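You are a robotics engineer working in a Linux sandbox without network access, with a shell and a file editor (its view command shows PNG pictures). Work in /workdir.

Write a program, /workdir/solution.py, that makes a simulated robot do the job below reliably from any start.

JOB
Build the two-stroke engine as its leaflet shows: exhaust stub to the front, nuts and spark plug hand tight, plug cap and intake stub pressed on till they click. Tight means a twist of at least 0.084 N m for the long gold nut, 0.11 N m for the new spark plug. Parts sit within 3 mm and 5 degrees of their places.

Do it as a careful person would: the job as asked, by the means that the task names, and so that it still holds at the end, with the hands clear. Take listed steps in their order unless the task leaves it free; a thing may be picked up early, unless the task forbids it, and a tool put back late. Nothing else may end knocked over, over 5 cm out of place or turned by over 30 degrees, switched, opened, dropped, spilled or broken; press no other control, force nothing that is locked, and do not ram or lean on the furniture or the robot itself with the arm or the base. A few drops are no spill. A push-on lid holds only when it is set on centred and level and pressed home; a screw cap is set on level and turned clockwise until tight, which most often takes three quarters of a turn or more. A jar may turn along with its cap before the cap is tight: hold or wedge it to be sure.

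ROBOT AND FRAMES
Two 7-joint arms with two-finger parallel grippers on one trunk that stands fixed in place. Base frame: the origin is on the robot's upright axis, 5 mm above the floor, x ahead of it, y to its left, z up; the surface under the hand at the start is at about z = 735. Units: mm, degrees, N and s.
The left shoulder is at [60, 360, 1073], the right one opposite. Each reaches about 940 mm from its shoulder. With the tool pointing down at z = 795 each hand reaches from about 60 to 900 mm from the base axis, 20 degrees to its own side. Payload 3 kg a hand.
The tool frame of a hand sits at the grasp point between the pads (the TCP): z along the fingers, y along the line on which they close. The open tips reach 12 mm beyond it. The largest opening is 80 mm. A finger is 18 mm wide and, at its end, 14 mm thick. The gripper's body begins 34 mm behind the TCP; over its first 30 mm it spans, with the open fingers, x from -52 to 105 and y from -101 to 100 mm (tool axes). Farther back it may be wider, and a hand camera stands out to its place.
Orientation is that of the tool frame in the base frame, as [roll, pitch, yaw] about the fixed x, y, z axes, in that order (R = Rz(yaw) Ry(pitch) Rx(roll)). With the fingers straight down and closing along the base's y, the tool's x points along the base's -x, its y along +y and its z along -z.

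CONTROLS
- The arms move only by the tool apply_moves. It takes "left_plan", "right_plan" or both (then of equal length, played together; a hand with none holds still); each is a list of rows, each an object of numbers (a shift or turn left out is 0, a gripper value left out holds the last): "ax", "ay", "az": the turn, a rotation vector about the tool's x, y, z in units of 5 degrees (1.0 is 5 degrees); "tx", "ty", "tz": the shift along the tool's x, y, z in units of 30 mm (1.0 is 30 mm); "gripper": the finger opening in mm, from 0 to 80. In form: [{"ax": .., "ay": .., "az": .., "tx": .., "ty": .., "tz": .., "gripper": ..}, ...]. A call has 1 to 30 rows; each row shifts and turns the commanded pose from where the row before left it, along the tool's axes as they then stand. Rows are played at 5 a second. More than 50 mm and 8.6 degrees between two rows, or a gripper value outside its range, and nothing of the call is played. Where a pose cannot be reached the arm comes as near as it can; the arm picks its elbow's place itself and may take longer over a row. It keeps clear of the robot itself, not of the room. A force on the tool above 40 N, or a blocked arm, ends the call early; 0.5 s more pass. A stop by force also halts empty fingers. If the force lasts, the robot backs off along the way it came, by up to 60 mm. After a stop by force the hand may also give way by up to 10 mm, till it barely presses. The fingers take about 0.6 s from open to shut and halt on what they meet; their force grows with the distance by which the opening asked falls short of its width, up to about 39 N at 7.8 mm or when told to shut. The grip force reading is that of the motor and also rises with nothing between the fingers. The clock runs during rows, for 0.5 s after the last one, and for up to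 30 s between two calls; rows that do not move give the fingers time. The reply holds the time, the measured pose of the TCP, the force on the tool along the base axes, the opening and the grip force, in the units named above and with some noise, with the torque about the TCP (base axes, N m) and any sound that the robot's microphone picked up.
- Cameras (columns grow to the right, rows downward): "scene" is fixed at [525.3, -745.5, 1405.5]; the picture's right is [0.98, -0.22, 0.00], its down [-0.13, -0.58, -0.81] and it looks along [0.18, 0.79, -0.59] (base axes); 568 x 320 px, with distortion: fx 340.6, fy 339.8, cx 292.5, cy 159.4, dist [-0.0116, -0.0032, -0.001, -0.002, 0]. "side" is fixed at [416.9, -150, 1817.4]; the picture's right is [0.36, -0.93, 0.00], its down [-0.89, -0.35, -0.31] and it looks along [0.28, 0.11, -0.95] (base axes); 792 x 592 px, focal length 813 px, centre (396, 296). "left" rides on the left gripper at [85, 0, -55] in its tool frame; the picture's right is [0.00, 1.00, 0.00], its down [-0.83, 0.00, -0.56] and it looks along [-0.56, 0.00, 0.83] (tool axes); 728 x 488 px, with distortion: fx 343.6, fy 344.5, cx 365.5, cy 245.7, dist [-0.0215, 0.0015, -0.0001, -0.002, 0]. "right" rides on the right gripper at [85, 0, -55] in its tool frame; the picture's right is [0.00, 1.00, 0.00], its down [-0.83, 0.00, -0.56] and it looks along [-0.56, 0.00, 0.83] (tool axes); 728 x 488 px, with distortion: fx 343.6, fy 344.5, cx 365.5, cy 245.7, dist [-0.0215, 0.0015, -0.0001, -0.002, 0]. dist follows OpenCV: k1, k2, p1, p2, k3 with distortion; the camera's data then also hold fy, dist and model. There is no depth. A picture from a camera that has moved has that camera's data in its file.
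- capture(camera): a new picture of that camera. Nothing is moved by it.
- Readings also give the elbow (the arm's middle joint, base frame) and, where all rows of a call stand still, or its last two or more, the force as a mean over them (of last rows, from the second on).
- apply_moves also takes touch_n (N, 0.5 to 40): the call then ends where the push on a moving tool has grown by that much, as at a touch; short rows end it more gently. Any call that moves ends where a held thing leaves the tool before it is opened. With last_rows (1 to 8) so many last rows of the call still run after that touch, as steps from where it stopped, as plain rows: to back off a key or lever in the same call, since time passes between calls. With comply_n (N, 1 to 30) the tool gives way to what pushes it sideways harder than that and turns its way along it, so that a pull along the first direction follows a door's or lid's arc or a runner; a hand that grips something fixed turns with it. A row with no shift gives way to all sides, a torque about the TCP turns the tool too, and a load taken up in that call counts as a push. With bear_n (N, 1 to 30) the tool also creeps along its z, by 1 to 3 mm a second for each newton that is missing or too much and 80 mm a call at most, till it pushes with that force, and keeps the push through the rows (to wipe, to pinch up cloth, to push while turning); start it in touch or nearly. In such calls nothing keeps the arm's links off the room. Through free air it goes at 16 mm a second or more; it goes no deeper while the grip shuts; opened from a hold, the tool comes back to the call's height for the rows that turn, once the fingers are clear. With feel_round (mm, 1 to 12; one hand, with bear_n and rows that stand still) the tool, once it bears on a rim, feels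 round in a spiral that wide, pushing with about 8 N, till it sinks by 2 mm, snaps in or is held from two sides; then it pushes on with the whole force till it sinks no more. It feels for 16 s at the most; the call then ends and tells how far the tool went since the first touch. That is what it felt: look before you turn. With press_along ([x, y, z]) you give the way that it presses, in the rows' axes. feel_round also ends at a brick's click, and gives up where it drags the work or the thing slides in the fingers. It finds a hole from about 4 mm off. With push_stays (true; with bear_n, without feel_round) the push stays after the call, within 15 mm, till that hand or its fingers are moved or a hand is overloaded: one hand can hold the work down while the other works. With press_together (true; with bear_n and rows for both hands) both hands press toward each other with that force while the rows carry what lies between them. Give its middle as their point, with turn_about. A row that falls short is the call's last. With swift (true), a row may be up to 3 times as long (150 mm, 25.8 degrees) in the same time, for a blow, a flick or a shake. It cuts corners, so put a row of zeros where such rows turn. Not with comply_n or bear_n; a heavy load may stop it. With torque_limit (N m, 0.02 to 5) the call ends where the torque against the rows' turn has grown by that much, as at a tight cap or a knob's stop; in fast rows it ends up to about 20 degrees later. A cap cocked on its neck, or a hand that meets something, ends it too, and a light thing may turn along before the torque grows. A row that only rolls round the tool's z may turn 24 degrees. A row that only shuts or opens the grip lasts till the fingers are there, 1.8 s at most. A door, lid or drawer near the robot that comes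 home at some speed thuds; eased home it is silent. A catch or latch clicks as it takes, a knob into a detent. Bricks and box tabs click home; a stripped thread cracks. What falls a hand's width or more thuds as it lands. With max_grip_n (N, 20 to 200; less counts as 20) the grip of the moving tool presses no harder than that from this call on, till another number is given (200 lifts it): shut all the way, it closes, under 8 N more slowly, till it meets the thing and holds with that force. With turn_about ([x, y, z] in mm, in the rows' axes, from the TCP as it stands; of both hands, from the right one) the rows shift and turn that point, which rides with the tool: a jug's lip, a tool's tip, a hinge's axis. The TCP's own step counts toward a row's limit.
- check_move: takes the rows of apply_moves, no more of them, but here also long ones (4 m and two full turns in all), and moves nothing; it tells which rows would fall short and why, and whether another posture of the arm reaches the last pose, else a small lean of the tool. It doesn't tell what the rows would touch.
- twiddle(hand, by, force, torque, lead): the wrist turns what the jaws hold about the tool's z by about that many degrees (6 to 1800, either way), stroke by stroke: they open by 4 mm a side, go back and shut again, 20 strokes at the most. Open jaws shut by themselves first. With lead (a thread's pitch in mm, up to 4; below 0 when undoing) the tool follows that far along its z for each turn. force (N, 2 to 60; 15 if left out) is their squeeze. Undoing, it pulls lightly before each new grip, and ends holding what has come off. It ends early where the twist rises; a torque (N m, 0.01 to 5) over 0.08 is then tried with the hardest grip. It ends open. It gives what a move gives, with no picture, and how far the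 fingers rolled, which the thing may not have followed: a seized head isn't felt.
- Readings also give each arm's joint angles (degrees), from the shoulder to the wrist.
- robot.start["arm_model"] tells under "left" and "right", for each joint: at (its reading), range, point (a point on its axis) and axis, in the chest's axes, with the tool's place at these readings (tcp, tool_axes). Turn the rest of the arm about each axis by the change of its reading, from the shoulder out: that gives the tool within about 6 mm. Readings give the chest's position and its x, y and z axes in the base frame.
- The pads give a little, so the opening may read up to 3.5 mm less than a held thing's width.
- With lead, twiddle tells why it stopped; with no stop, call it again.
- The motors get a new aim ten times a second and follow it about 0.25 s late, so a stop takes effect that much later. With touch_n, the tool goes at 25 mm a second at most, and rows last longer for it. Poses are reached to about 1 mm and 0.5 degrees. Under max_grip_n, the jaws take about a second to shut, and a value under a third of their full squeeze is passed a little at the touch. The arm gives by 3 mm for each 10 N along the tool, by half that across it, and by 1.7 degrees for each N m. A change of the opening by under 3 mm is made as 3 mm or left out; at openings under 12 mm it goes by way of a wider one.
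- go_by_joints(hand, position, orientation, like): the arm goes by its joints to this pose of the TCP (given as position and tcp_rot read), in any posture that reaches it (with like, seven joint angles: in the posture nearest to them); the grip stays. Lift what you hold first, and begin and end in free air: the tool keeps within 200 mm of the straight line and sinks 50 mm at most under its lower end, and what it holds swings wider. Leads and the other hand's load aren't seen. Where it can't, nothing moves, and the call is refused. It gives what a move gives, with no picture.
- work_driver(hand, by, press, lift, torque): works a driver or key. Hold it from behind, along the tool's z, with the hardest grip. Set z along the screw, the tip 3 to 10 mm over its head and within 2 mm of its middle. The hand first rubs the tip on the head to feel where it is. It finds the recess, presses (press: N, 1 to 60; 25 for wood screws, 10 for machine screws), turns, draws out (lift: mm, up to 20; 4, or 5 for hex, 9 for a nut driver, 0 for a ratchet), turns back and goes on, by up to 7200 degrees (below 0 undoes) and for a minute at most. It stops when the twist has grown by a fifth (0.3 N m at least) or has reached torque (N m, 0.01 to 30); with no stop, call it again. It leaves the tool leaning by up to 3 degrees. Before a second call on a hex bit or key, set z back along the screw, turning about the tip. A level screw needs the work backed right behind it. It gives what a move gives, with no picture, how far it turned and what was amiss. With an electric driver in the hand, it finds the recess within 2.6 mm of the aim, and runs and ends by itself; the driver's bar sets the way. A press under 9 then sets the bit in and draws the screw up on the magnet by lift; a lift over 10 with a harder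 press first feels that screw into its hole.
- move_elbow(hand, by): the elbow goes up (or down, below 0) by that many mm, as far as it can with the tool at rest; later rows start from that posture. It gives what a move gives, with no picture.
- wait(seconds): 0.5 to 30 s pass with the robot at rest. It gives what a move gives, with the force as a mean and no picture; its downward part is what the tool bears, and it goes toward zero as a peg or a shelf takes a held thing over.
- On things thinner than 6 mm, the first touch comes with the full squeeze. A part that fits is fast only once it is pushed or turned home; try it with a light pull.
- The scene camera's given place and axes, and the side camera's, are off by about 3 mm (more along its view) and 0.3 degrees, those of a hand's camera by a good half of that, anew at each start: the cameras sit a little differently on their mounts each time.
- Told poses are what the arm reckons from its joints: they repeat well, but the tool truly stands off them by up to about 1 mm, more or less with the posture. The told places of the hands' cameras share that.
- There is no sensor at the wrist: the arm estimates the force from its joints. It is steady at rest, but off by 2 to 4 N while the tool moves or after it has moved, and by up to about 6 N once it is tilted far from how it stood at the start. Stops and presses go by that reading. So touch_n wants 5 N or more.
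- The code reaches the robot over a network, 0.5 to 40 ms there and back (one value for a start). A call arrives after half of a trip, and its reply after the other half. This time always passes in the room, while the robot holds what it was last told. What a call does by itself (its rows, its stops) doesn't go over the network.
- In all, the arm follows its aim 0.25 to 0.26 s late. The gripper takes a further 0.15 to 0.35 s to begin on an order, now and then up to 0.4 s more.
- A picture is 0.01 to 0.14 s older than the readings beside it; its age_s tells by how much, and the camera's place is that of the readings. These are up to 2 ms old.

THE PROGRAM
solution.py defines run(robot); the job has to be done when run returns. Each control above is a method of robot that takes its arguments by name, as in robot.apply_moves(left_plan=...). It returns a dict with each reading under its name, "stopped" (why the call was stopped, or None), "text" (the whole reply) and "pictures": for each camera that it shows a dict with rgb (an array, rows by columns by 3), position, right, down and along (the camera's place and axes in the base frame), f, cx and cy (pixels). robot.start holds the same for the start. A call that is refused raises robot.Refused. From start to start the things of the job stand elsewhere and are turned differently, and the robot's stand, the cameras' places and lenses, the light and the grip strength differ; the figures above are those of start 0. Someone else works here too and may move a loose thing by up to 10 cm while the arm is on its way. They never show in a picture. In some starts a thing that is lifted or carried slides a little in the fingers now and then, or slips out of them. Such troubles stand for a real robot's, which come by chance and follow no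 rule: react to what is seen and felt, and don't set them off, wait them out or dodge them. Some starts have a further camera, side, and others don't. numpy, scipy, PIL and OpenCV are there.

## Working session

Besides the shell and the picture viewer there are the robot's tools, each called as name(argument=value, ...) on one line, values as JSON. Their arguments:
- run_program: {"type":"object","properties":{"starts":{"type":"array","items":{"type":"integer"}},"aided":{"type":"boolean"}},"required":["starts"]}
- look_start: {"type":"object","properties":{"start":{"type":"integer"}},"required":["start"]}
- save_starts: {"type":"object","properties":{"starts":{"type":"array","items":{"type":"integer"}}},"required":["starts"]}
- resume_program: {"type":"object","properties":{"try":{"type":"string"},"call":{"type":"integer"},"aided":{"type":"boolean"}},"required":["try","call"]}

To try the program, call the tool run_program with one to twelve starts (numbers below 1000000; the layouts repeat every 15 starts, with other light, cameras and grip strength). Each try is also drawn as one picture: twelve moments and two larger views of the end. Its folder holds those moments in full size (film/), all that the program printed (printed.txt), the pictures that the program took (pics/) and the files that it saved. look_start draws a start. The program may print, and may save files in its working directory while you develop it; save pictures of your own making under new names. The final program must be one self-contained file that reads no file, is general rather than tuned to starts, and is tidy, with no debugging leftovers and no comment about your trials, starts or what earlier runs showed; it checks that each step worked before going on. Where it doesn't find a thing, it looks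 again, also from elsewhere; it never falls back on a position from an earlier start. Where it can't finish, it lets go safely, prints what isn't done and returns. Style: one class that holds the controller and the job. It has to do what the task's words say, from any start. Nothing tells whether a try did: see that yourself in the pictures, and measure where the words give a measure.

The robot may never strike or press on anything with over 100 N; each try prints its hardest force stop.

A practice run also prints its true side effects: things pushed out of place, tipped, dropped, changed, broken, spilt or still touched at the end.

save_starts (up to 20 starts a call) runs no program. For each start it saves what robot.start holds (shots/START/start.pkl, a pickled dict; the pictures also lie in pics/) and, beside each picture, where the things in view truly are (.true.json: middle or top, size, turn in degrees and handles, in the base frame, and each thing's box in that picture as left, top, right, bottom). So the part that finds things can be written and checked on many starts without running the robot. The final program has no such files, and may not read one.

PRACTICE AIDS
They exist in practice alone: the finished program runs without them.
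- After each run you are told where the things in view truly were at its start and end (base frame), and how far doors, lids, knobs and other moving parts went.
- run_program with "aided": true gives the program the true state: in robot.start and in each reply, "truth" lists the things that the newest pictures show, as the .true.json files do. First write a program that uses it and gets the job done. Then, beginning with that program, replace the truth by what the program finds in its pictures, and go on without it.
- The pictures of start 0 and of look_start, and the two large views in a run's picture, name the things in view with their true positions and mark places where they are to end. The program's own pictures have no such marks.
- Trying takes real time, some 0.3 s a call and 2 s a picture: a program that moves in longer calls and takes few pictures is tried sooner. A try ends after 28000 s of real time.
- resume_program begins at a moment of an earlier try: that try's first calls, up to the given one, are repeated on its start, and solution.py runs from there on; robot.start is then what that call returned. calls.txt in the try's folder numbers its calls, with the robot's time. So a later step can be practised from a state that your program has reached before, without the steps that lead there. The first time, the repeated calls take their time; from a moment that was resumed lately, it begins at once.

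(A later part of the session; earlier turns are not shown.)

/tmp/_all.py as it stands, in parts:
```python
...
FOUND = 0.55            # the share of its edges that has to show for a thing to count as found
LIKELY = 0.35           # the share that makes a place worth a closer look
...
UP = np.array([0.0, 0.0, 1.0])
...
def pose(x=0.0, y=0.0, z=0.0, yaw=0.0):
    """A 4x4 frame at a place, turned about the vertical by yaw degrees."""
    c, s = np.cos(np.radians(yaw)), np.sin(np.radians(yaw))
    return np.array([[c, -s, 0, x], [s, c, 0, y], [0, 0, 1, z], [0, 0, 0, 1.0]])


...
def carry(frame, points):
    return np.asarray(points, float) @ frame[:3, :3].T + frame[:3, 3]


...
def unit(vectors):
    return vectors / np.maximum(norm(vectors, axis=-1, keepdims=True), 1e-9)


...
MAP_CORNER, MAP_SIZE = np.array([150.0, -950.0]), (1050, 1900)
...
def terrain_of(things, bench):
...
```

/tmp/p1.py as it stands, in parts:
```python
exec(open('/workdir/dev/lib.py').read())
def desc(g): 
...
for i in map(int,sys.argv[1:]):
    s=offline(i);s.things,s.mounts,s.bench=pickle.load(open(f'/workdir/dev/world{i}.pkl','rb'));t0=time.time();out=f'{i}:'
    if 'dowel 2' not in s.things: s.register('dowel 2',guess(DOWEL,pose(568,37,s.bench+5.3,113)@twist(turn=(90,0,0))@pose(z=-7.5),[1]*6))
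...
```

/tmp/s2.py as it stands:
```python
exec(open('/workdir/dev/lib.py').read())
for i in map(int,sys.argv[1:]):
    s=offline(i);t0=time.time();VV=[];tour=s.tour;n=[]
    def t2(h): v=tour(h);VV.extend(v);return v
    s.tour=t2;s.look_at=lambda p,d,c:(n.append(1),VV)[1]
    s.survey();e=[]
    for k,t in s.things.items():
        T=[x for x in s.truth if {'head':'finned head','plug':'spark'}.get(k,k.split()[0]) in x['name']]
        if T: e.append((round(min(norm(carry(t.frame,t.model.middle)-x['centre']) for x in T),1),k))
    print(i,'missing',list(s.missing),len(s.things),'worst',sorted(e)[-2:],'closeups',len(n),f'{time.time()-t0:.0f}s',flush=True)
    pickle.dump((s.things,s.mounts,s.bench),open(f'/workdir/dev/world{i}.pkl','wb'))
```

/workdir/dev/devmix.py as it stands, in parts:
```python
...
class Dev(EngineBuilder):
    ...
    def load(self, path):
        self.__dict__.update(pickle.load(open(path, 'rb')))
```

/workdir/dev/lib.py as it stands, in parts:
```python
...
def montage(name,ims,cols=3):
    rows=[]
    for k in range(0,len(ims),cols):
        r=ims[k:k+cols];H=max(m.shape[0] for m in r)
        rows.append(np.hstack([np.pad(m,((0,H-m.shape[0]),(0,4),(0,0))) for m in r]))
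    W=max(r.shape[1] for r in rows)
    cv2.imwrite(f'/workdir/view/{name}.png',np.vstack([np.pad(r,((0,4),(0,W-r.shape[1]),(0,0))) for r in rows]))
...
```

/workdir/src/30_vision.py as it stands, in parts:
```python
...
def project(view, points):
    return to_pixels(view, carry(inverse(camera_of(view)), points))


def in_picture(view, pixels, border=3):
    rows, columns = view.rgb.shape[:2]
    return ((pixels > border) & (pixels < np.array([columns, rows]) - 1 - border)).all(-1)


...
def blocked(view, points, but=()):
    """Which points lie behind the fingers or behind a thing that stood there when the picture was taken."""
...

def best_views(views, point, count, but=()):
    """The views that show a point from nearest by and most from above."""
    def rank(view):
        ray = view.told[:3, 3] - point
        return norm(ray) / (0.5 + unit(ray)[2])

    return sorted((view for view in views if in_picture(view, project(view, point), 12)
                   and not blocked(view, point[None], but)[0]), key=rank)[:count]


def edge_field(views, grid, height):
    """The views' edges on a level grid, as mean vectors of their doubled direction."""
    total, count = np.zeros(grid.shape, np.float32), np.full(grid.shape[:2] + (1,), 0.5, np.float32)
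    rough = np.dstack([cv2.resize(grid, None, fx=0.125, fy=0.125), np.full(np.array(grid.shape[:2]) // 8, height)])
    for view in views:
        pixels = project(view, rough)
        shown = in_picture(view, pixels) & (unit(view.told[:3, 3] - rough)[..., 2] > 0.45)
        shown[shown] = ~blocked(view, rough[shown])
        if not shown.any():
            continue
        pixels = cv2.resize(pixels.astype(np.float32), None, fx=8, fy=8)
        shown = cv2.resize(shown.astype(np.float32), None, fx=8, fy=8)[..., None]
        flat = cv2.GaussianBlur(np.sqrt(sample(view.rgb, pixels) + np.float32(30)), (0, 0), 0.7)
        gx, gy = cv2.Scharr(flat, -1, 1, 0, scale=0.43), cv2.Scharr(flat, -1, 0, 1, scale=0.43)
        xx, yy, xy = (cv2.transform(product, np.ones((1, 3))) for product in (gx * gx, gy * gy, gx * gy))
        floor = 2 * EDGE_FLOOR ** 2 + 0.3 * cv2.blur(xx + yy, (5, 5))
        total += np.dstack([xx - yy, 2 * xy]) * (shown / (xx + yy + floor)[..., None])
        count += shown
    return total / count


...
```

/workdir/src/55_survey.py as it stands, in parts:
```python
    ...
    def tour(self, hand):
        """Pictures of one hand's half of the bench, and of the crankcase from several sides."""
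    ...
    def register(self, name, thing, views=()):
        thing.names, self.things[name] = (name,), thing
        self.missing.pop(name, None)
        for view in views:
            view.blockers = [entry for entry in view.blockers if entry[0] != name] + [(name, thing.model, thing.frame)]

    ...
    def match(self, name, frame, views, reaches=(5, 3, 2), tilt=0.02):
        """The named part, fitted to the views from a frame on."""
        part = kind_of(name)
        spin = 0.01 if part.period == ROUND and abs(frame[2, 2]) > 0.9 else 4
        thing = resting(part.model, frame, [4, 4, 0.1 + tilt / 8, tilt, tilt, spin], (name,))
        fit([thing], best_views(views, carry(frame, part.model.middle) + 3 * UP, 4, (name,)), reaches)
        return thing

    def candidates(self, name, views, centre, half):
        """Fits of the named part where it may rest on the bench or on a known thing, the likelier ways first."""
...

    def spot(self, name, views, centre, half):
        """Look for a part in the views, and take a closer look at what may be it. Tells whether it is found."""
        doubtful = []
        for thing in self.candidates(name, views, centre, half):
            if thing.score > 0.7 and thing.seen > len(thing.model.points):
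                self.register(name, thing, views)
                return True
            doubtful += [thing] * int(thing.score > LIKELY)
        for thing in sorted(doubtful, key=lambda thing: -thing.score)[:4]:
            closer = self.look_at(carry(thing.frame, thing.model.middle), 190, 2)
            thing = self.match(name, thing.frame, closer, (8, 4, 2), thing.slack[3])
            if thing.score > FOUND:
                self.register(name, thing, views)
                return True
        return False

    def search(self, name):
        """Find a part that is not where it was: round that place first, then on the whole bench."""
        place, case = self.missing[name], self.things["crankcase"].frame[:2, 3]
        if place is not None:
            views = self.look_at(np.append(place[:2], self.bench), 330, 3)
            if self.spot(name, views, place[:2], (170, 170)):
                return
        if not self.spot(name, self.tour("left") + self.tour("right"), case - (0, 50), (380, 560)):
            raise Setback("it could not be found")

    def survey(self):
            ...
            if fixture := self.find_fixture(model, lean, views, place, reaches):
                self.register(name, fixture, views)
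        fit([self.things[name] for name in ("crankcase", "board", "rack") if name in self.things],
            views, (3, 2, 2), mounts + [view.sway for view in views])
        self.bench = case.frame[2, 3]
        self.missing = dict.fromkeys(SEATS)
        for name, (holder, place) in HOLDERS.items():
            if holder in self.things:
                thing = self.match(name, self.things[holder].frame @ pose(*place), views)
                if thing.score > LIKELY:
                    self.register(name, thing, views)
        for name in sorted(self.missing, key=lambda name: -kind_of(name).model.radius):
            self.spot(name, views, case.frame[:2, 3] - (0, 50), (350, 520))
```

```bash
cd /workdir && python3 - <<'EOF'
p='/workdir/src/30_vision.py'; s=open(p).read()
a=s.index('def best_views'); b=s.index('def edge_field')
s=s[:a]+'''def best_views(views, thing, count):
    """The views that show a thing from nearest by and most from above."""
    middle, ranked = carry(thing.frame, thing.model.middle), []
    for view in views:
        ray = view.told[:3, 3] - middle
        before = middle + unit(ray) * (thing.model.radius + 3)
        if in_picture(view, project(view, middle), 12) and not blocked(view, before[None], thing.names)[0]:
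            ranked.append((norm(ray) / (0.5 + unit(ray)[2]), view))
    return [view for _, view in sorted(ranked, key=lambda entry: entry[0])[:count]]


'''+s[b:]
open(p,'w').write(s)
p='/workdir/src/55_survey.py'; s=open(p).read()
s=s.replace("best_views(views, carry(frame, part.model.middle) + 3 * UP, 4, (name,))","best_views(views, thing, 4)")
open(p,'w').write(s)
EOF
export OMP_NUM_THREADS=1; (python3 /tmp/s2.py 8 9 10 11 12 13 14 | grep -v 'missing \[\]'; python3 /tmp/p1.py 8 9 10 11 12 13 14) > /tmp/b.txt & python3 /tmp/s2.py 0 1 2 3 4 5 6 7 | grep -v 'missing \[\]' > /tmp/a.txt; wait; cat /tmp/a.txt /tmp/b.txt | sed 's/np.float64//g'
cat > /tmp/m.py <<'EOF'
exec(open('/workdir/dev/lib.py').read())
ims=[]
for i in range(15):
    T,_,b=pickle.load(open(f'/workdir/dev/world{i}.pkl','rb'));H=terrain_of(T.values(),b)[0]-b
    im=cv2.applyColorMap((np.sqrt(np.clip(H,0,280)/280)*255).astype(np.uint8),cv2.COLORMAP_VIRIDIS)
    for k,t in T.items():
        if k[:4] in('dowe','reed'): cv2.circle(im,tuple((t.frame[:2,3]-MAP_CORNER).astype(int)[::-1]),30,(0,0,255) if k[0]=='d' else (255,255,255),3)
    for y in(360,-360): cv2.circle(im,(y+950,-90),790,(200,200,200),2)
    im=cv2.resize(im[150:950,350:1600][::-1,::-1],None,fx=.3,fy=.3,interpolation=cv2.INTER_AREA);cv2.putText(im,str(i),(5,20),0,.7,(255,255,255),2);ims.append(im)
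montage('l',ims,4)
EOF
python3 /tmp/m.py
```

```text
14 missing ['dowel 2'] 21 worst [((1.6), 'plug'), ((320.5), 'reed')] closeups 5 40s
8: do1 L17/11/d90 [reed NONE take:True early:True set:lr] stb R35/6/d0 2s
9: [reed NONE take:True early:True set:r] 1s
10: do1 L46/18/d81 [dowel 2 NONE take:False early:False set:lr] [reed NONE take:False early:False set:r] 2s
11: [dowel 1 NONE take:False early:False set:r] do2 R17/13/d66 red R24/6/d3 2s
12: do2 R24/6/d58 [reed NONE take:True early:True set:lr] 2s
13: cor L24/5/d9 red R24/6/d3 1s
14: do2 L54/15/d6 red R24/7/d3 2s
```

View /workdir/view/l.png

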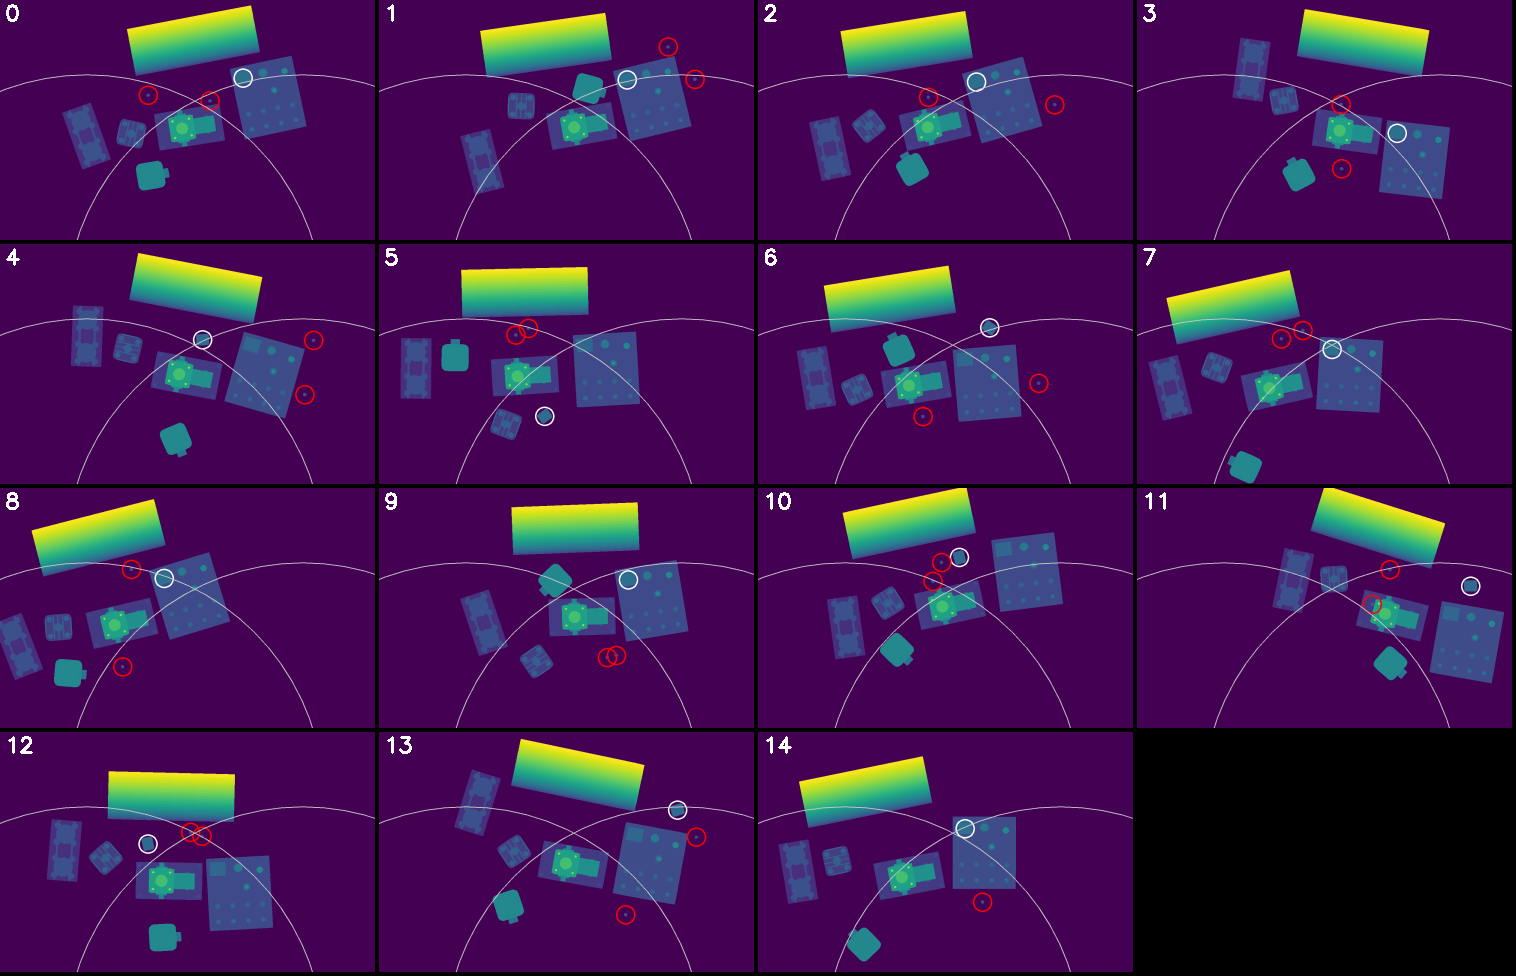

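```bash
cd /workdir && python3 - <<'EOF'
p='/workdir/src/55_survey.py'; s=open(p).read()
s=s.replace('''    def spot(self, name, views, centre, half):
        """Look for a part in the views, and take a closer look at what may be it. Tells whether it is found."""
        doubtful = []
        for thing in self.candidates(name, views, centre, half):
            if thing.score > 0.7 and''','''    def spot(self, name, candidates, views=(), sure=0.7):
        """Accept the first sure fit of a part, or else take a closer look at the best. Tells whether it is found."""
        doubtful = []
        for thing in candidates:
            if thing.score > sure and''')
s=s.replace("self.spot(name, views, place[:2], (170, 170))","self.spot(name, self.candidates(name, views, place[:2], (170, 170)))")
s=s.replace('''        if not self.spot(name, self.tour("left") + self.tour("right"), case - (0, 50), (380, 560)):
''','''        views = self.tour("left") + self.tour("right")
        if not self.spot(name, self.candidates(name, views, case - (0, 50), (380, 560))):
''')
s=s.replace('''                thing = self.match(name, self.things[holder].frame @ pose(*place), views)
                if thing.score > LIKELY:
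                    self.register(name, thing, views)
''','''                self.spot(name, [self.match(name, self.things[holder].frame @ pose(*place), views)], views, FOUND)
''')
s=s.replace("self.spot(name, views, case.frame[:2, 3] - (0, 50), (350, 520))","self.spot(name, self.candidates(name, views, case.frame[:2, 3] - (0, 50), (350, 520)), views)")
open(p,'w').write(s)
EOF
sed -i 's/s.look_at=lambda p,d,c:(n.append(1),VV)\[1\]/s.look_at=lambda p,d,c:(n.append(1),VV)[1];FOUND=.5/' /tmp/s2.py
export OMP_NUM_THREADS=1; (python3 /tmp/s2.py 8 9 10 11 12 13 14) > /tmp/b.txt & python3 /tmp/s2.py 0 1 2 3 4 5 6 7  > /tmp/a.txt; wait; cat /tmp/a.txt /tmp/b.txt | sed 's/np.float64//g; s/worst .*), ((/ /' | tr '\n' ';'
python3 - <<'EOF'
import pickle,numpy as np,json,glob
En=pickle.load(open('/workdir/dev/engines.pkl','rb'));np.set_printoptions(precision=0,suppress=True)
def T(i):
    d={(t['name'],tuple(t['centre'])) for f in glob.glob(f'/workdir/shots/{i}/pics/*.true.json') for t in json.load(open(f))['things']}
    return [(n[:6],(np.linalg.inv(En[i])@[*c,1])[:2].round().tolist()) for n,c in sorted(d) if 'dowel' in n or 'reed' in n]
for i in (0,15,30,1,16,14,29,44,11,1001,12,1002,13,1003): print(i,En[i][:3,3],round(np.degrees(np.arctan2(En[i][1,0],En[i][0,0]))),T(i))
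EOF
```

```text
0 missing [] 22  1.5), 'barrel')] closeups 1 23s;1 missing [] 22  1.7), 'dowel 1')] closeups 3 50s;2 missing [] 22  1.7), 'washer 3')] closeups 2 36s;3 missing [] 22  1.6), 'nut 4')] closeups 2 35s;4 missing [] 22  1.2), 'washer 4')] closeups 2 49s;5 missing [] 22  1.2), 'washer 4')] closeups 1 38s;6 missing [] 22  1.9), 'barrel')] closeups 0 23s;7 missing [] 22  1.9), 'barrel')] closeups 2 34s;8 missing [] 22  1.5), 'washer 4')] closeups 2 35s;9 missing [] 22  1.8), 'nut 3')] closeups 2 36s;10 missing [] 22  1.6), 'washer 2')] closeups 0 22s;11 missing [] 22  1.4), 'washer 3')] closeups 1 34s;12 missing [] 22  1.1), 'washer 2')] closeups 0 22s;13 missing [] 22  1.7), 'barrel')] closeups 1 35s;14 missing [] 22  2.1), 'dowel 2')] closeups 3 48s;0 [670.  44. 734.] -81 [('hollow', [107.0, 78.0]), ('hollow', [-93.0, 128.0]), ('reed v', [27.0, 131.0])]
15 [674.  41. 739.] -81 [('hollow', [104.0, 73.0]), ('hollow', [-95.0, 124.0]), ('reed v', [25.0, 128.0])]
30 [675.  43. 736.] -81 [('hollow', [106.0, 72.0]), ('hollow', [-94.0, 123.0]), ('reed v', [27.0, 126.0])]
1 [676.  -4. 733.] -80 [('hollow', [423.0, 87.0]), ('hollow', [353.0, 209.0]), ('reed v', [116.0, -220.0])]
16 [661.  95. 745.] -80 [('hollow', [423.0, 85.0]), ('hollow', [354.0, 207.0]), ('reed v', [116.0, -222.0])]
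14 [617. 170. 744.] -79 [('hollow', [249.0, -133.0]), ('hollow', [121.0, -73.0]), ('reed v', [26.0, -123.0])]
29 [616. 171. 728.] -79 [('hollow', [250.0, -133.0]), ('hollow', [122.0, -73.0]), ('reed v', [27.0, -123.0])]
44 [615. 168. 735.] -79 [('hollow', [248.0, -131.0]), ('hollow', [120.0, -71.0]), ('reed v', [25.0, -121.0])]
11 [ 680. -177.  745.] -104 [('hollow', [-49.0, 21.0]), ('hollow', [-21.0, 146.0]), ('reed v', [254.0, 159.0])]
1001 [ 679. -177.  730.] -104 [('hollow', [-48.0, 22.0]), ('hollow', [-20.0, 147.0]), ('reed v', [255.0, 160.0])]
12 [606. 110. 744.] -91 [('hollow', [131.0, 149.0]), ('hollow', [93.0, 162.0]), ('reed v', [-49.0, 120.0])]
1002 [651.  59. 741.] -91 [('hollow', [131.0, 153.0]), ('hollow', [93.0, 166.0]), ('reed v', [-49.0, 125.0])]
13 [664.  23. 745.] -100 [('hollow', [224.0, -136.0]), ('hollow', [410.0, 162.0]), ('reed v', [332.0, 240.0])]
1003 [661.  27. 733.] -100 [('hollow', [228.0, -132.0]), ('hollow', [413.0, 166.0]), ('reed v', [335.0, 243.0])]
```

save_starts(starts=[31,46,61,27,42,17,18,19,20,21,22,23,24,25,26,28,33,40,55,32])

```text
shots/31: start.pkl, pics/000_scene.true.json, pics/000_right.true.json, pics/000_left.true.json, pics/000_side.true.json
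shots/46: start.pkl, pics/000_scene.true.json, pics/000_right.true.json, pics/000_left.true.json, pics/000_side.true.json
shots/61: start.pkl, pics/000_scene.true.json, pics/000_right.true.json, pics/000_left.true.json, pics/000_side.true.json
shots/27: start.pkl, pics/000_scene.true.json, pics/000_right.true.json, pics/000_left.true.json, pics/000_side.true.json
shots/42: start.pkl, pics/000_scene.true.json, pics/000_right.true.json, pics/000_left.true.json, pics/000_side.true.json
shots/17: start.pkl, pics/000_scene.true.json, pics/000_right.true.json, pics/000_left.true.json, pics/000_side.true.json
shots/18: start.pkl, pics/000_scene.true.json, pics/000_right.true.json, pics/000_left.true.json, pics/000_side.true.json
shots/19: start.pkl, pics/000_scene.true.json, pics/000_right.true.json, pics/000_left.true.json, pics/000_side.true.json
shots/20: start.pkl, pics/000_scene.true.json, pics/000_right.true.json, pics/000_left.true.json, pics/000_side.true.json
shots/21: start.pkl, pics/000_scene.true.json, pics/000_right.true.json, pics/000_left.true.json, pics/000_side.true.json
shots/22: start.pkl, pics/000_scene.true.json, pics/000_right.true.json, pics/000_left.true.json, pics/000_side.true.json
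shots/23: start.pkl, pics/000_scene.true.json, pics/000_right.true.json, pics/000_left.true.json, pics/000_side.true.json
shots/24: start.pkl, pics/000_scene.true.json, pics/000_right.true.json, pics/000_left.true.json, pics/000_side.true.json
shots/25: start.pkl, pics/000_scene.true.json, pics/000_right.true.json, pics/000_left.true.json, pics/000_side.true.json
shots/26: start.pkl, pics/000_scene.true.json, pics/000_right.true.json, pics/000_left.true.json, pics/000_side.true.json
shots/28: start.pkl, pics/000_scene.true.json, pics/000_right.true.json, pics/000_left.true.json, pics/000_side.true.json
shots/33: start.pkl, pics/000_scene.true.json, pics/000_right.true.json, pics/000_left.true.json, pics/000_side.true.json
shots/40: start.pkl, pics/000_scene.true.json, pics/000_right.true.json, pics/000_left.true.json, pics/000_side.true.json
shots/55: start.pkl, pics/000_scene.true.json, pics/000_right.true.json, pics/000_left.true.json, pics/000_side.true.json
shots/32: start.pkl, pics/000_scene.true.json, pics/000_right.true.json, pics/000_left.true.json, pics/000_side.true.json
```

```bash
cd /workdir && python3 - <<'EOF'
import numpy as np,json,glob,os
def T(i):
    d={}
    for f in glob.glob(f'/workdir/shots/{i}/pics/*.true.json'):
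        for t in json.load(open(f))['things']: d[t['name']]=t
    return d
S=sorted(int(x) for x in os.listdir('shots'))
for l in range(15):
    a=T(l)['new spark plug'];print(l,[(i,(np.array(T(i)['new spark plug']['centre'])-a['centre']).astype(int).tolist()) for i in S if i%15==l and i>14])
EOF
```

```text
0 [(15, [0, 0, 6]), (30, [0, -1, 4])]
1 [(16, [-18, 99, 17]), (31, [-18, 99, 17]), (46, [0, 0, 1]), (61, [-18, 99, 19])]
2 [(17, [0, 0, -11]), (32, [0, 0, -2])]
3 [(18, [1, 0, -6]), (33, [1, 0, -7])]
4 [(19, [0, 0, 7])]
5 [(20, [0, 0, -6])]
6 [(21, [0, 0, 4])]
7 [(22, [0, 0, 4])]
8 [(23, [0, 0, 2])]
9 [(24, [0, 0, -18])]
10 [(25, [0, 0, -8]), (40, [0, 0, -2]), (55, [0, 0, -4])]
11 [(26, [0, 0, 2]), (1001, [0, 0, -16])]
12 [(27, [0, 0, 4]), (42, [49, -51, -6]), (1002, [49, -51, -7])]
13 [(28, [0, 0, -4]), (1003, [0, 0, -16])]
14 [(29, [0, 0, -12]), (44, [0, 0, -4])]
```

```bash
cd /workdir && ls src dev && wc -l src/*.py && cat src/00_head.py src/10_geometry.py src/20_parts.py
```

```text
dev:
cam.py
devmix.py
engines.pkl
lib.py
m1.py
m2.py
m3.py
mk.sh
mont.py
r.py
s1.py
summ.py
world0.pkl
world1.pkl
world10.pkl
world11.pkl
world12.pkl
world13.pkl
world14.pkl
world2.pkl
world3.pkl
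world4.pkl
world5.pkl
world6.pkl
world7.pkl
world8.pkl
world9.pkl
x1.py
x2.py
xbase.py
z.py

src:
00_head.py
10_geometry.py
20_parts.py
30_vision.py
40_kinds.py
50_arms.py
55_survey.py
60_plan.py
   18 src/00_head.py
  253 src/10_geometry.py
   87 src/20_parts.py
  240 src/30_vision.py
   92 src/40_kinds.py
  181 src/50_arms.py
  164 src/55_survey.py
   56 src/60_plan.py
 1091 total
"""Builds the two-stroke engine from its leaflet with two arms and their hand cameras."""

from functools import lru_cache
from itertools import product
from types import SimpleNamespace as Record

import cv2
import numpy as np
from numpy.linalg import norm
from scipy.ndimage import maximum_filter1d
from scipy.spatial import KDTree
from scipy.spatial.transform import Rotation

EDGE_FLOOR = 2.5        # weakest edge that counts, in grey levels a pixel
PIXEL_NOISE = 0.5
FOUND = 0.55            # the share of its edges that has to show for a thing to count as found
LIKELY = 0.35           # the share that makes a place worth a closer look

# ---------------------------------------------------------------- geometry

UP = np.array([0.0, 0.0, 1.0])
AXIS = (0.0, 0.0)


def pose(x=0.0, y=0.0, z=0.0, yaw=0.0):
    """A 4x4 frame at a place, turned about the vertical by yaw degrees."""
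    c, s = np.cos(np.radians(yaw)), np.sin(np.radians(yaw))
    return np.array([[c, -s, 0, x], [s, c, 0, y], [0, 0, 1, z], [0, 0, 0, 1.0]])


def twist(shift=(0, 0, 0), turn=(0, 0, 0)):
    """A 4x4 frame from a shift and a rotation vector in degrees."""
    frame = np.eye(4)
    frame[:3, :3] = cv2.Rodrigues(np.radians(np.asarray(turn, float)))[0]
    frame[:3, 3] = shift
    return frame


def inverse(frame):
    back = np.eye(4)
    back[:3, :3] = frame[:3, :3].T
    back[:3, 3] = -frame[:3, :3].T @ frame[:3, 3]
    return back


def carry(frame, points):
    return np.asarray(points, float) @ frame[:3, :3].T + frame[:3, 3]


def shifted(frames, shifts):
    change = np.zeros(np.shape(shifts)[:-1] + (4, 4))
    change[..., :3, 3] = shifts
    return frames + change


def raised(frames, heights):
    return shifted(frames, np.multiply.outer(heights, UP))


def turns(period):
    """The frames that turn about the vertical in steps of period degrees."""
    return np.array([pose(yaw=yaw) for yaw in range(0, 360, period)])


def rotvec(frame):
    return Rotation.from_matrix(frame[:3, :3]).as_rotvec(degrees=True)


def yaw_of(frame):
    return np.degrees(np.arctan2(frame[1, 0], frame[0, 0]))


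def tilt_of(frame):
    return np.degrees(np.arccos(np.clip(frame[2, 2], -1, 1)))


def wrap(angle, period=360.0):
    return (angle + period / 2) % period - period / 2


def unit(vectors):
    return vectors / np.maximum(norm(vectors, axis=-1, keepdims=True), 1e-9)


def between(start, end, share):
    """The frame that lies a share of the way from start to end."""
    frame = start @ twist(turn=rotvec(inverse(start) @ end) * share)
    frame[:3, 3] = start[:3, 3] + (end[:3, 3] - start[:3, 3]) * share
    return frame


# ------------------------------------------------------------------ shapes
# A shape is a set of upright convex prisms (a core polygon grown by a radius)
# and of the edges that a camera can see on them.


def rect(half_x, half_y, x=0.0, y=0.0):
    return [(x + half_x, y - half_y), (x + half_x, y + half_y),
            (x - half_x, y + half_y), (x - half_x, y - half_y)]


def hexagon(flats):
    angles = np.radians(30 + 60 * np.arange(6))
    return flats / np.sqrt(3) * np.c_[np.cos(angles), np.sin(angles)]


def prism(core, radius, low, high, edges="ts", solid=True):
    """edges names what shows: t(op outline), b(ottom outline), s(ides)."""
    return Record(core=np.array(core, float).reshape(-1, 2), radius=radius,
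                  low=low, high=high, edges=edges, solid=solid)


def hole(core, radius, height):
    return prism(core, radius, height, height, "t", solid=False)


def spread(length, step, least=1):
    count = max(least, int(length / step + 0.613))
    return (np.arange(count) + 0.5) / count


def corner_arcs(core):
    """For each corner of a core, the range of directions that it faces."""
    if len(core) == 1:
        return [(0.0, 2 * np.pi)]
    sides = np.roll(core, -1, 0) - core
    facing = np.arctan2(-sides[:, 0], sides[:, 1])
    return [(facing[i - 1], (facing[i] - facing[i - 1]) % (2 * np.pi)) for i in range(len(core))]


def outline(part, step):
    """Points round a prism, with their outward normals."""
    points, angles = [], []
    for i, (first, sweep) in enumerate(corner_arcs(part.core)):
        corner, following = part.core[i], part.core[(i + 1) % len(part.core)]
        if part.radius > 0:
            shares = spread(part.radius * sweep, step, int(sweep * 2.6))
            points.append(np.tile(corner, (len(shares), 1)))
            angles.append(first + sweep * shares)
        if len(part.core) > 1:
            shares = spread(norm(following - corner), step)
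            points.append(corner + shares[:, None] * (following - corner))
            angles.append(np.full(len(shares), first + sweep))
    angles = np.concatenate(angles)
    normals = np.c_[np.cos(angles), np.sin(angles)]
    return np.vstack(points) + part.radius * normals, normals


def faces(part):
    """The planes (normal, offset) that bound a prism, its round sides cut into facets."""
    angles = np.concatenate([first + sweep * np.linspace(0, 1, 2 + int(sweep * 2 * (part.radius > 0)))[1:]
                             for first, sweep in corner_arcs(part.core)])
    normals = np.c_[np.cos(angles), np.sin(angles)]
    offsets = (normals @ part.core.T).max(1) + 0.97 * part.radius
    return np.vstack([np.c_[normals, np.zeros(len(normals)), offsets],
                      [0, 0, 1, part.high], [0, 0, -1, -part.low]])


def skin(parts, spacing):
    """Points all over the faces of prisms."""
    points = []
    for part in parts:
        rim = np.vstack([outline(part, spacing)[0]] + [part.core] * (part.radius == 0))
        middle = part.core.mean(0)
        layers = [(1.0, z) for z in np.linspace(part.low, part.high, 2 + int((part.high - part.low) / spacing))]
        layers += [(share, z) for share in spread(norm(rim - middle, axis=1).min(), spacing)
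                   for z in (part.low, part.high)]
        points += [np.c_[middle + share * (rim - middle), np.full(len(rim), z)] for share, z in layers]
    return np.vstack(points)


def shape(parts, step):
    """Gathers the level edges of prisms, their bounding planes and points on their skin."""
    solids = [faces(part) for part in parts if part.solid]
    points, tangents = [np.zeros((0, 3))], [np.zeros((0, 3))]
    for part in parts:
        rim, normals = outline(part, step)
        for height in [part.high] * ("t" in part.edges) + [part.low] * ("b" in part.edges):
            edge, shown = np.c_[rim, np.full(len(rim), height)], np.ones(len(rim), bool)
            for planes in solids * part.solid:
                outside = edge @ planes[:, :3].T - planes[:, 3]
                shown &= (outside[:, :-2].max(1) > -0.05) | (outside[:, -2:].max(1) > 0.01)
            points.append(edge[shown])
            tangents.append(np.c_[-normals[:, 1], normals[:, 0], np.zeros(len(rim))][shown])
    skins = [skin([part], 10) for part in parts if part.solid]
    whole = np.vstack(skins)
    middle = (whole.min(0) + whole.max(0)) / 2
    return Record(parts=parts, step=step, points=np.vstack(points), tangents=np.vstack(tangents), solids=solids,
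                  skins=skins, skin=whole, middle=middle, radius=norm(whole - middle, axis=1).max())


def with_rings(model, frame, *radii):
    """A shape with further edges: circles round the z axis of a frame."""
    for radius in radii:
        rim, normals = outline(hole(AXIS, radius, 0), model.step / 2)
        model.points = np.vstack([model.points, rim @ frame[:3, :2].T + frame[:3, 3]])
        model.tangents = np.vstack([model.tangents, (normals[:, ::-1] * [-1, 1]) @ frame[:3, :2].T])
    return model


def edges_from(model, eye):
    """A shape's edge points and tangents, with the upright outlines seen from an eye."""
    points, tangents = [model.points], [model.tangents]
    for part in model.parts:
        if "s" not in part.edges:
            continue
        heights = part.low + (part.high - part.low) * spread(part.high - part.low, model.step)
        for corner, (first, sweep) in zip(part.core, corner_arcs(part.core)):
            feet = [corner]
            if part.radius > 0:
                to_eye = eye[:2] - corner
                aside = np.arccos(min(1.0, part.radius / max(norm(to_eye), 1e-6)))
                angles = np.arctan2(to_eye[1], to_eye[0]) + np.array([aside, -aside])
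                feet = [corner + part.radius * np.array([np.cos(a), np.sin(a)])
                        for a in angles if aside > 0 and (a - first) % (2 * np.pi) <= sweep]
            for foot in feet:
                points.append(np.c_[np.tile(foot, (len(heights), 1)), heights])
                tangents.append(np.tile(UP, (len(heights), 1)))
    return np.vstack(points), np.vstack(tangents)


def hidden_by(solids, points, eye, grow=-0.12):
    """Which points have one of the solids between them and the eye."""
    hidden = np.zeros(len(points), bool)
    for planes in solids:
        room = planes[:, 3] + grow - points @ planes[:, :3].T
        rate = (eye - points) @ planes[:, :3].T
        rate[np.abs(rate) < 1e-9] = 1e-9
        enter = np.where(rate < 0, room / rate, 0).max(1)
        leave = np.where(rate > 0, room / rate, 1).min(1)
        hidden |= np.maximum(enter, 0) < np.minimum(leave, 1)
    return hidden


def clearance(solids, points):
    """Roughly how far the nearest of the points stays outside the solids."""
    return min((points @ planes[:, :3].T - planes[:, 3]).max(1).min() for planes in solids)


# ----------------------------------------------------------------- terrain
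# Maps of how high things stand, a cell to the millimetre, with everything grown sideways by a margin.

MAP_CORNER, MAP_SIZE = np.array([150.0, -950.0]), (1050, 1900)
TIGHT, CLOSE, NEAR, WIDE = MARGINS = 1, 2, 6, 13


def terrain_of(things, bench):
    blocks = [carry(thing.frame, points) for thing in things for points in thing.model.skins]
    heights = np.full(MAP_SIZE, bench, np.float32)
    for block in sorted(blocks, key=lambda points: points[:, 2].max()):
        cells = np.round(block[:, :2] - MAP_CORNER).astype(np.int32)
        cv2.fillConvexPoly(heights, cv2.convexHull(cells[:, ::-1].copy()), float(block[:, 2].max()))
    terrain = {0: heights}
    for margin in range(1, WIDE + 1):
        heights = cv2.dilate(heights, cv2.getStructuringElement((cv2.MORPH_RECT, cv2.MORPH_CROSS)[margin % 2], (3, 3)))
        if margin in MARGINS:
            terrain[margin] = heights
    return terrain


def height_at(heights, points):
    rows, columns = (np.clip(points[..., i] - MAP_CORNER[i] + 0.5, 0, MAP_SIZE[i] - 1).astype(int) for i in (0, 1))
    return heights[rows, columns]


def depth_in(heights, frames, points):
    """For each frame, how far its points would have to rise to be over a map; below 0 where they are."""
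    placed = np.swapaxes(frames[..., :3, :3] @ points.T + frames[..., :3, 3:], -1, -2)
    return (height_at(heights, placed) - placed[..., 2]).max(-1)


# ------------------------------------------------------------------- parts
# Sizes in mm. Each part's origin is the middle of its foot. The crankcase's origin is on the bench
# under the piston, with x toward the intake and y to the back; fitted parts share those axes.

DECK, INTAKE, STUD_TOP = 92.0, 70.0, 197.0
STUDS = [(-28.0, 28.0), (28.0, -28.0), (28.0, 28.0), (-28.0, -28.0)]
PLAIN_STUDS, DOWEL_STUDS = STUDS[:2], STUDS[2:]
POCKET = (82.0, 0.0)
PEGS = (-75, -25, 25, 75)

CRANKCASE = shape(
    [prism(rect(109.7, 61, 25.05), 0, 0, 7.8, "t"),
     prism(rect(31.35, 31.45), 9.6, DECK - 6, DECK, "t"),
     prism(rect(41, 39), 0, 8, DECK - 6, ""),
     prism(rect(18, 47), 0, 31, 68, ""),
     prism(rect(8, 60), 0, 42, 58, ""),
     prism(rect(36.05, 26.1, 74.05), 0, 26, INTAKE, "t"),
     prism(rect(5, 30, 86), 0, 8, 26, ""),
     prism(AXIS, 19.7, DECK + 12, DECK + 47, "s"),
     hole(AXIS, 19.55, DECK),
     hole(rect(13.8, 11.8, *POCKET), 0, INTAKE)]
    + [hole(stud, 6.1, DECK) for stud in DOWEL_STUDS]
    + [prism(stud, 3.15, DECK, STUD_TOP - 18, "s") for stud in STUDS]
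    + [prism(stud, 3.45, STUD_TOP - 18, STUD_TOP - 1.5, "s") for stud in STUDS]
    + [prism((x, y), 5.5, 7.8, 12, "") for x in (-74, 124) for y in (-51, 51)], 3)

BOARD = shape([prism(rect(104.8, 119.8), 0, 0, 14, "t"),
               prism(rect(26, 22, -68, 85.2), 0, 14, 29.7, "t"), hole(rect(14.3, 12, -68, 85.2), 0, 29.7)]
              + [prism((x, y), 3, 14, top, "") for x in PEGS for y, top in ((-92, 19), (-40, 28))], 4)
RACK = shape([prism(rect(50, 100), 0, 0, 5.6, "t")] + [prism(rect(2.5, 100, x), 0, 6, 15.6, "") for x in (-25, 25)]
             + [hole((0, y), 20.85, 17.6) for y in (-55, 55)], 4)
LEAFLET = shape([hole(rect(210, 155, 0, 155), 0, 0)]
                + [prism(rect(210, 5, 0, y), 0, -3, 0, "") for y in range(5, 310, 10)], 6)
BEHIND_CRANKCASE = shape([prism(rect(330, 90, 0, 340), 0, 0, 280, "")], 20)     # kept clear till the leaflet is found


def gasket_shape(dowel_hole):
    return shape([prism(AXIS, 32, 0, 2, "t"), hole(AXIS, 20.85, 2)]
                 + [prism(stud, 10.5, 0, 2, "t") for stud in STUDS]
                 + [hole(stud, 4.3, 2) for stud in PLAIN_STUDS]
                 + [hole(stud, dowel_hole, 2) for stud in DOWEL_STUDS], 2)


BASE_GASKET, HEAD_GASKET = gasket_shape(6.1), gasket_shape(4.3)
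DOWEL = shape([prism(AXIS, 5.35, 0.2, 14.8, "tbs"), hole(AXIS, 3.95, 14.9), hole(AXIS, 3.95, 0.1)], 1)
BARREL = shape([prism(rect(28, 28), 16.5, 0, 61.2, "t"), prism(AXIS, 27.8, 61.2, 62, "t"), hole(AXIS, 20.4, 62),
                prism(rect(15, 8, 0, -53), 0, 11, 41, "")]
               + [prism(stud, 9.3, 61.2, 62, "t") for stud in STUDS]
               + [prism(0.75 * np.array(stud), 7, 61.2, 62, "") for stud in STUDS]
               + [hole(stud, 4.27, 62) for stud in PLAIN_STUDS]
               + [hole(stud, 6.07, 62) for stud in DOWEL_STUDS], 2)
BARREL = with_rings(BARREL, twist((0, -61.5, 26), (90, 0, 0)), 16.6, 9)
HEAD = shape([prism(rect(31.4, 30.4), 12.5, 0, 9.5, "t"), prism(AXIS, 13.5, 9, 25.7, "t"), hole(AXIS, 7.45, 25.5)]
             + [prism(stud, 8.8, 9, 26.1, "t") for stud in STUDS] + [hole(stud, 4.27, 26.1) for stud in STUDS]
             + [prism(rect(1.45, 37.9, x), 0, 9, 25.6, "t") for x in (-15.5, 15.5)]
             + [prism(rect(1.45, 28, x), 0, 9, 25.6, "t") for x in (-42.45, 42.45)]
             + [prism(rect(1.2, 14, 0, y), 0, 9, 24.6, "t") for y in (-27, 27)], 2)
WASHER = shape([prism(AXIS, 8.4, 0.55, 2.45, "tb"), hole(AXIS, 4.2, 2.45), hole(AXIS, 4.2, 0.55)], 1)
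NUT = shape([prism(hexagon(13), 0, 0, 18, "tbs"), hole(AXIS, 3.83, 18), hole(AXIS, 3.83, 0)], 1)
PLUG = shape([prism(AXIS, 6.8, 0, 8, "s"), prism(AXIS, 11.9, 8, 10, "b"), prism(AXIS, 10, 10, 14.7, ""),
              prism(hexagon(20.8), 0, 14.7, 26.5, "ts"), prism(AXIS, 5.6, 26.5, 55, "s"),
              prism(AXIS, 2.95, 55, 65, "s")], 1)
CAP = shape([prism(AXIS, 10.3, 0, 42.5, "bs"), prism(AXIS, 8.6, 42.5, 45.5, "t")], 1.5)
REED = shape([prism(rect(14.8, 11.8), 6.2, 24.7, 33, "tb"), hole(AXIS, 9, 33),
              prism(rect(13, 9), 0, 12, 24.7, ""), prism(rect(13, 5), 0, 0, 12, "")], 1.5)
STUB = shape([prism(AXIS, 8.4, 0, 6, ""), prism(AXIS, 16.85, 6, 9, "tb"),
              prism(AXIS, 13.1, 9, 37, "ts"), hole(AXIS, 9.2, 37)], 1.5)

DOWN = np.diag([-1.0, 1.0, -1.0, 1.0])
PAD, TIP, PAD_HALF = 5.0, 12.2, 8.8     # from the TCP to the pads' best spot and to their ends; half their width
PALM = skin([prism(rect(21, 103), 0, -100, -34), prism(rect(17, 16, -35), 0, -80, -42),
             prism(rect(17, 14, 90), 0, -82, -45), prism(rect(27, 7, 47), 0, -100, -60)], 9)
WRIST = skin([prism(AXIS, 46, -290, -100), prism(rect(26, 102), 0, -150, -100)], 22)
FOREARM = skin([prism([(0, 0), (-330, 0)], 53, -50, 105), prism([(0, 0), (-150, 0)], 42, 105, 130)], 22)


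@lru_cache(maxsize=None)
def fingers_at(gap):
    """The fingers in the tool's frame at an opening."""
    parts = [prism(rect(wide, (far - near) / 2, 0, side * (gap + near + far) / 2), 0, low, high)
             for wide, near, far, low, high in ((PAD_HALF, 0, 13.5, -5.2, TIP), (10, 8, 20, -16, -5.2),
                                                (10.5, 11, 27, -34, -16)) for side in (1, -1)]
    fingers = shape(parts, 20)
    fingers.skin = np.vstack([skin(parts[:2], 4), skin(parts[2:], 7)])
    return fingers
```

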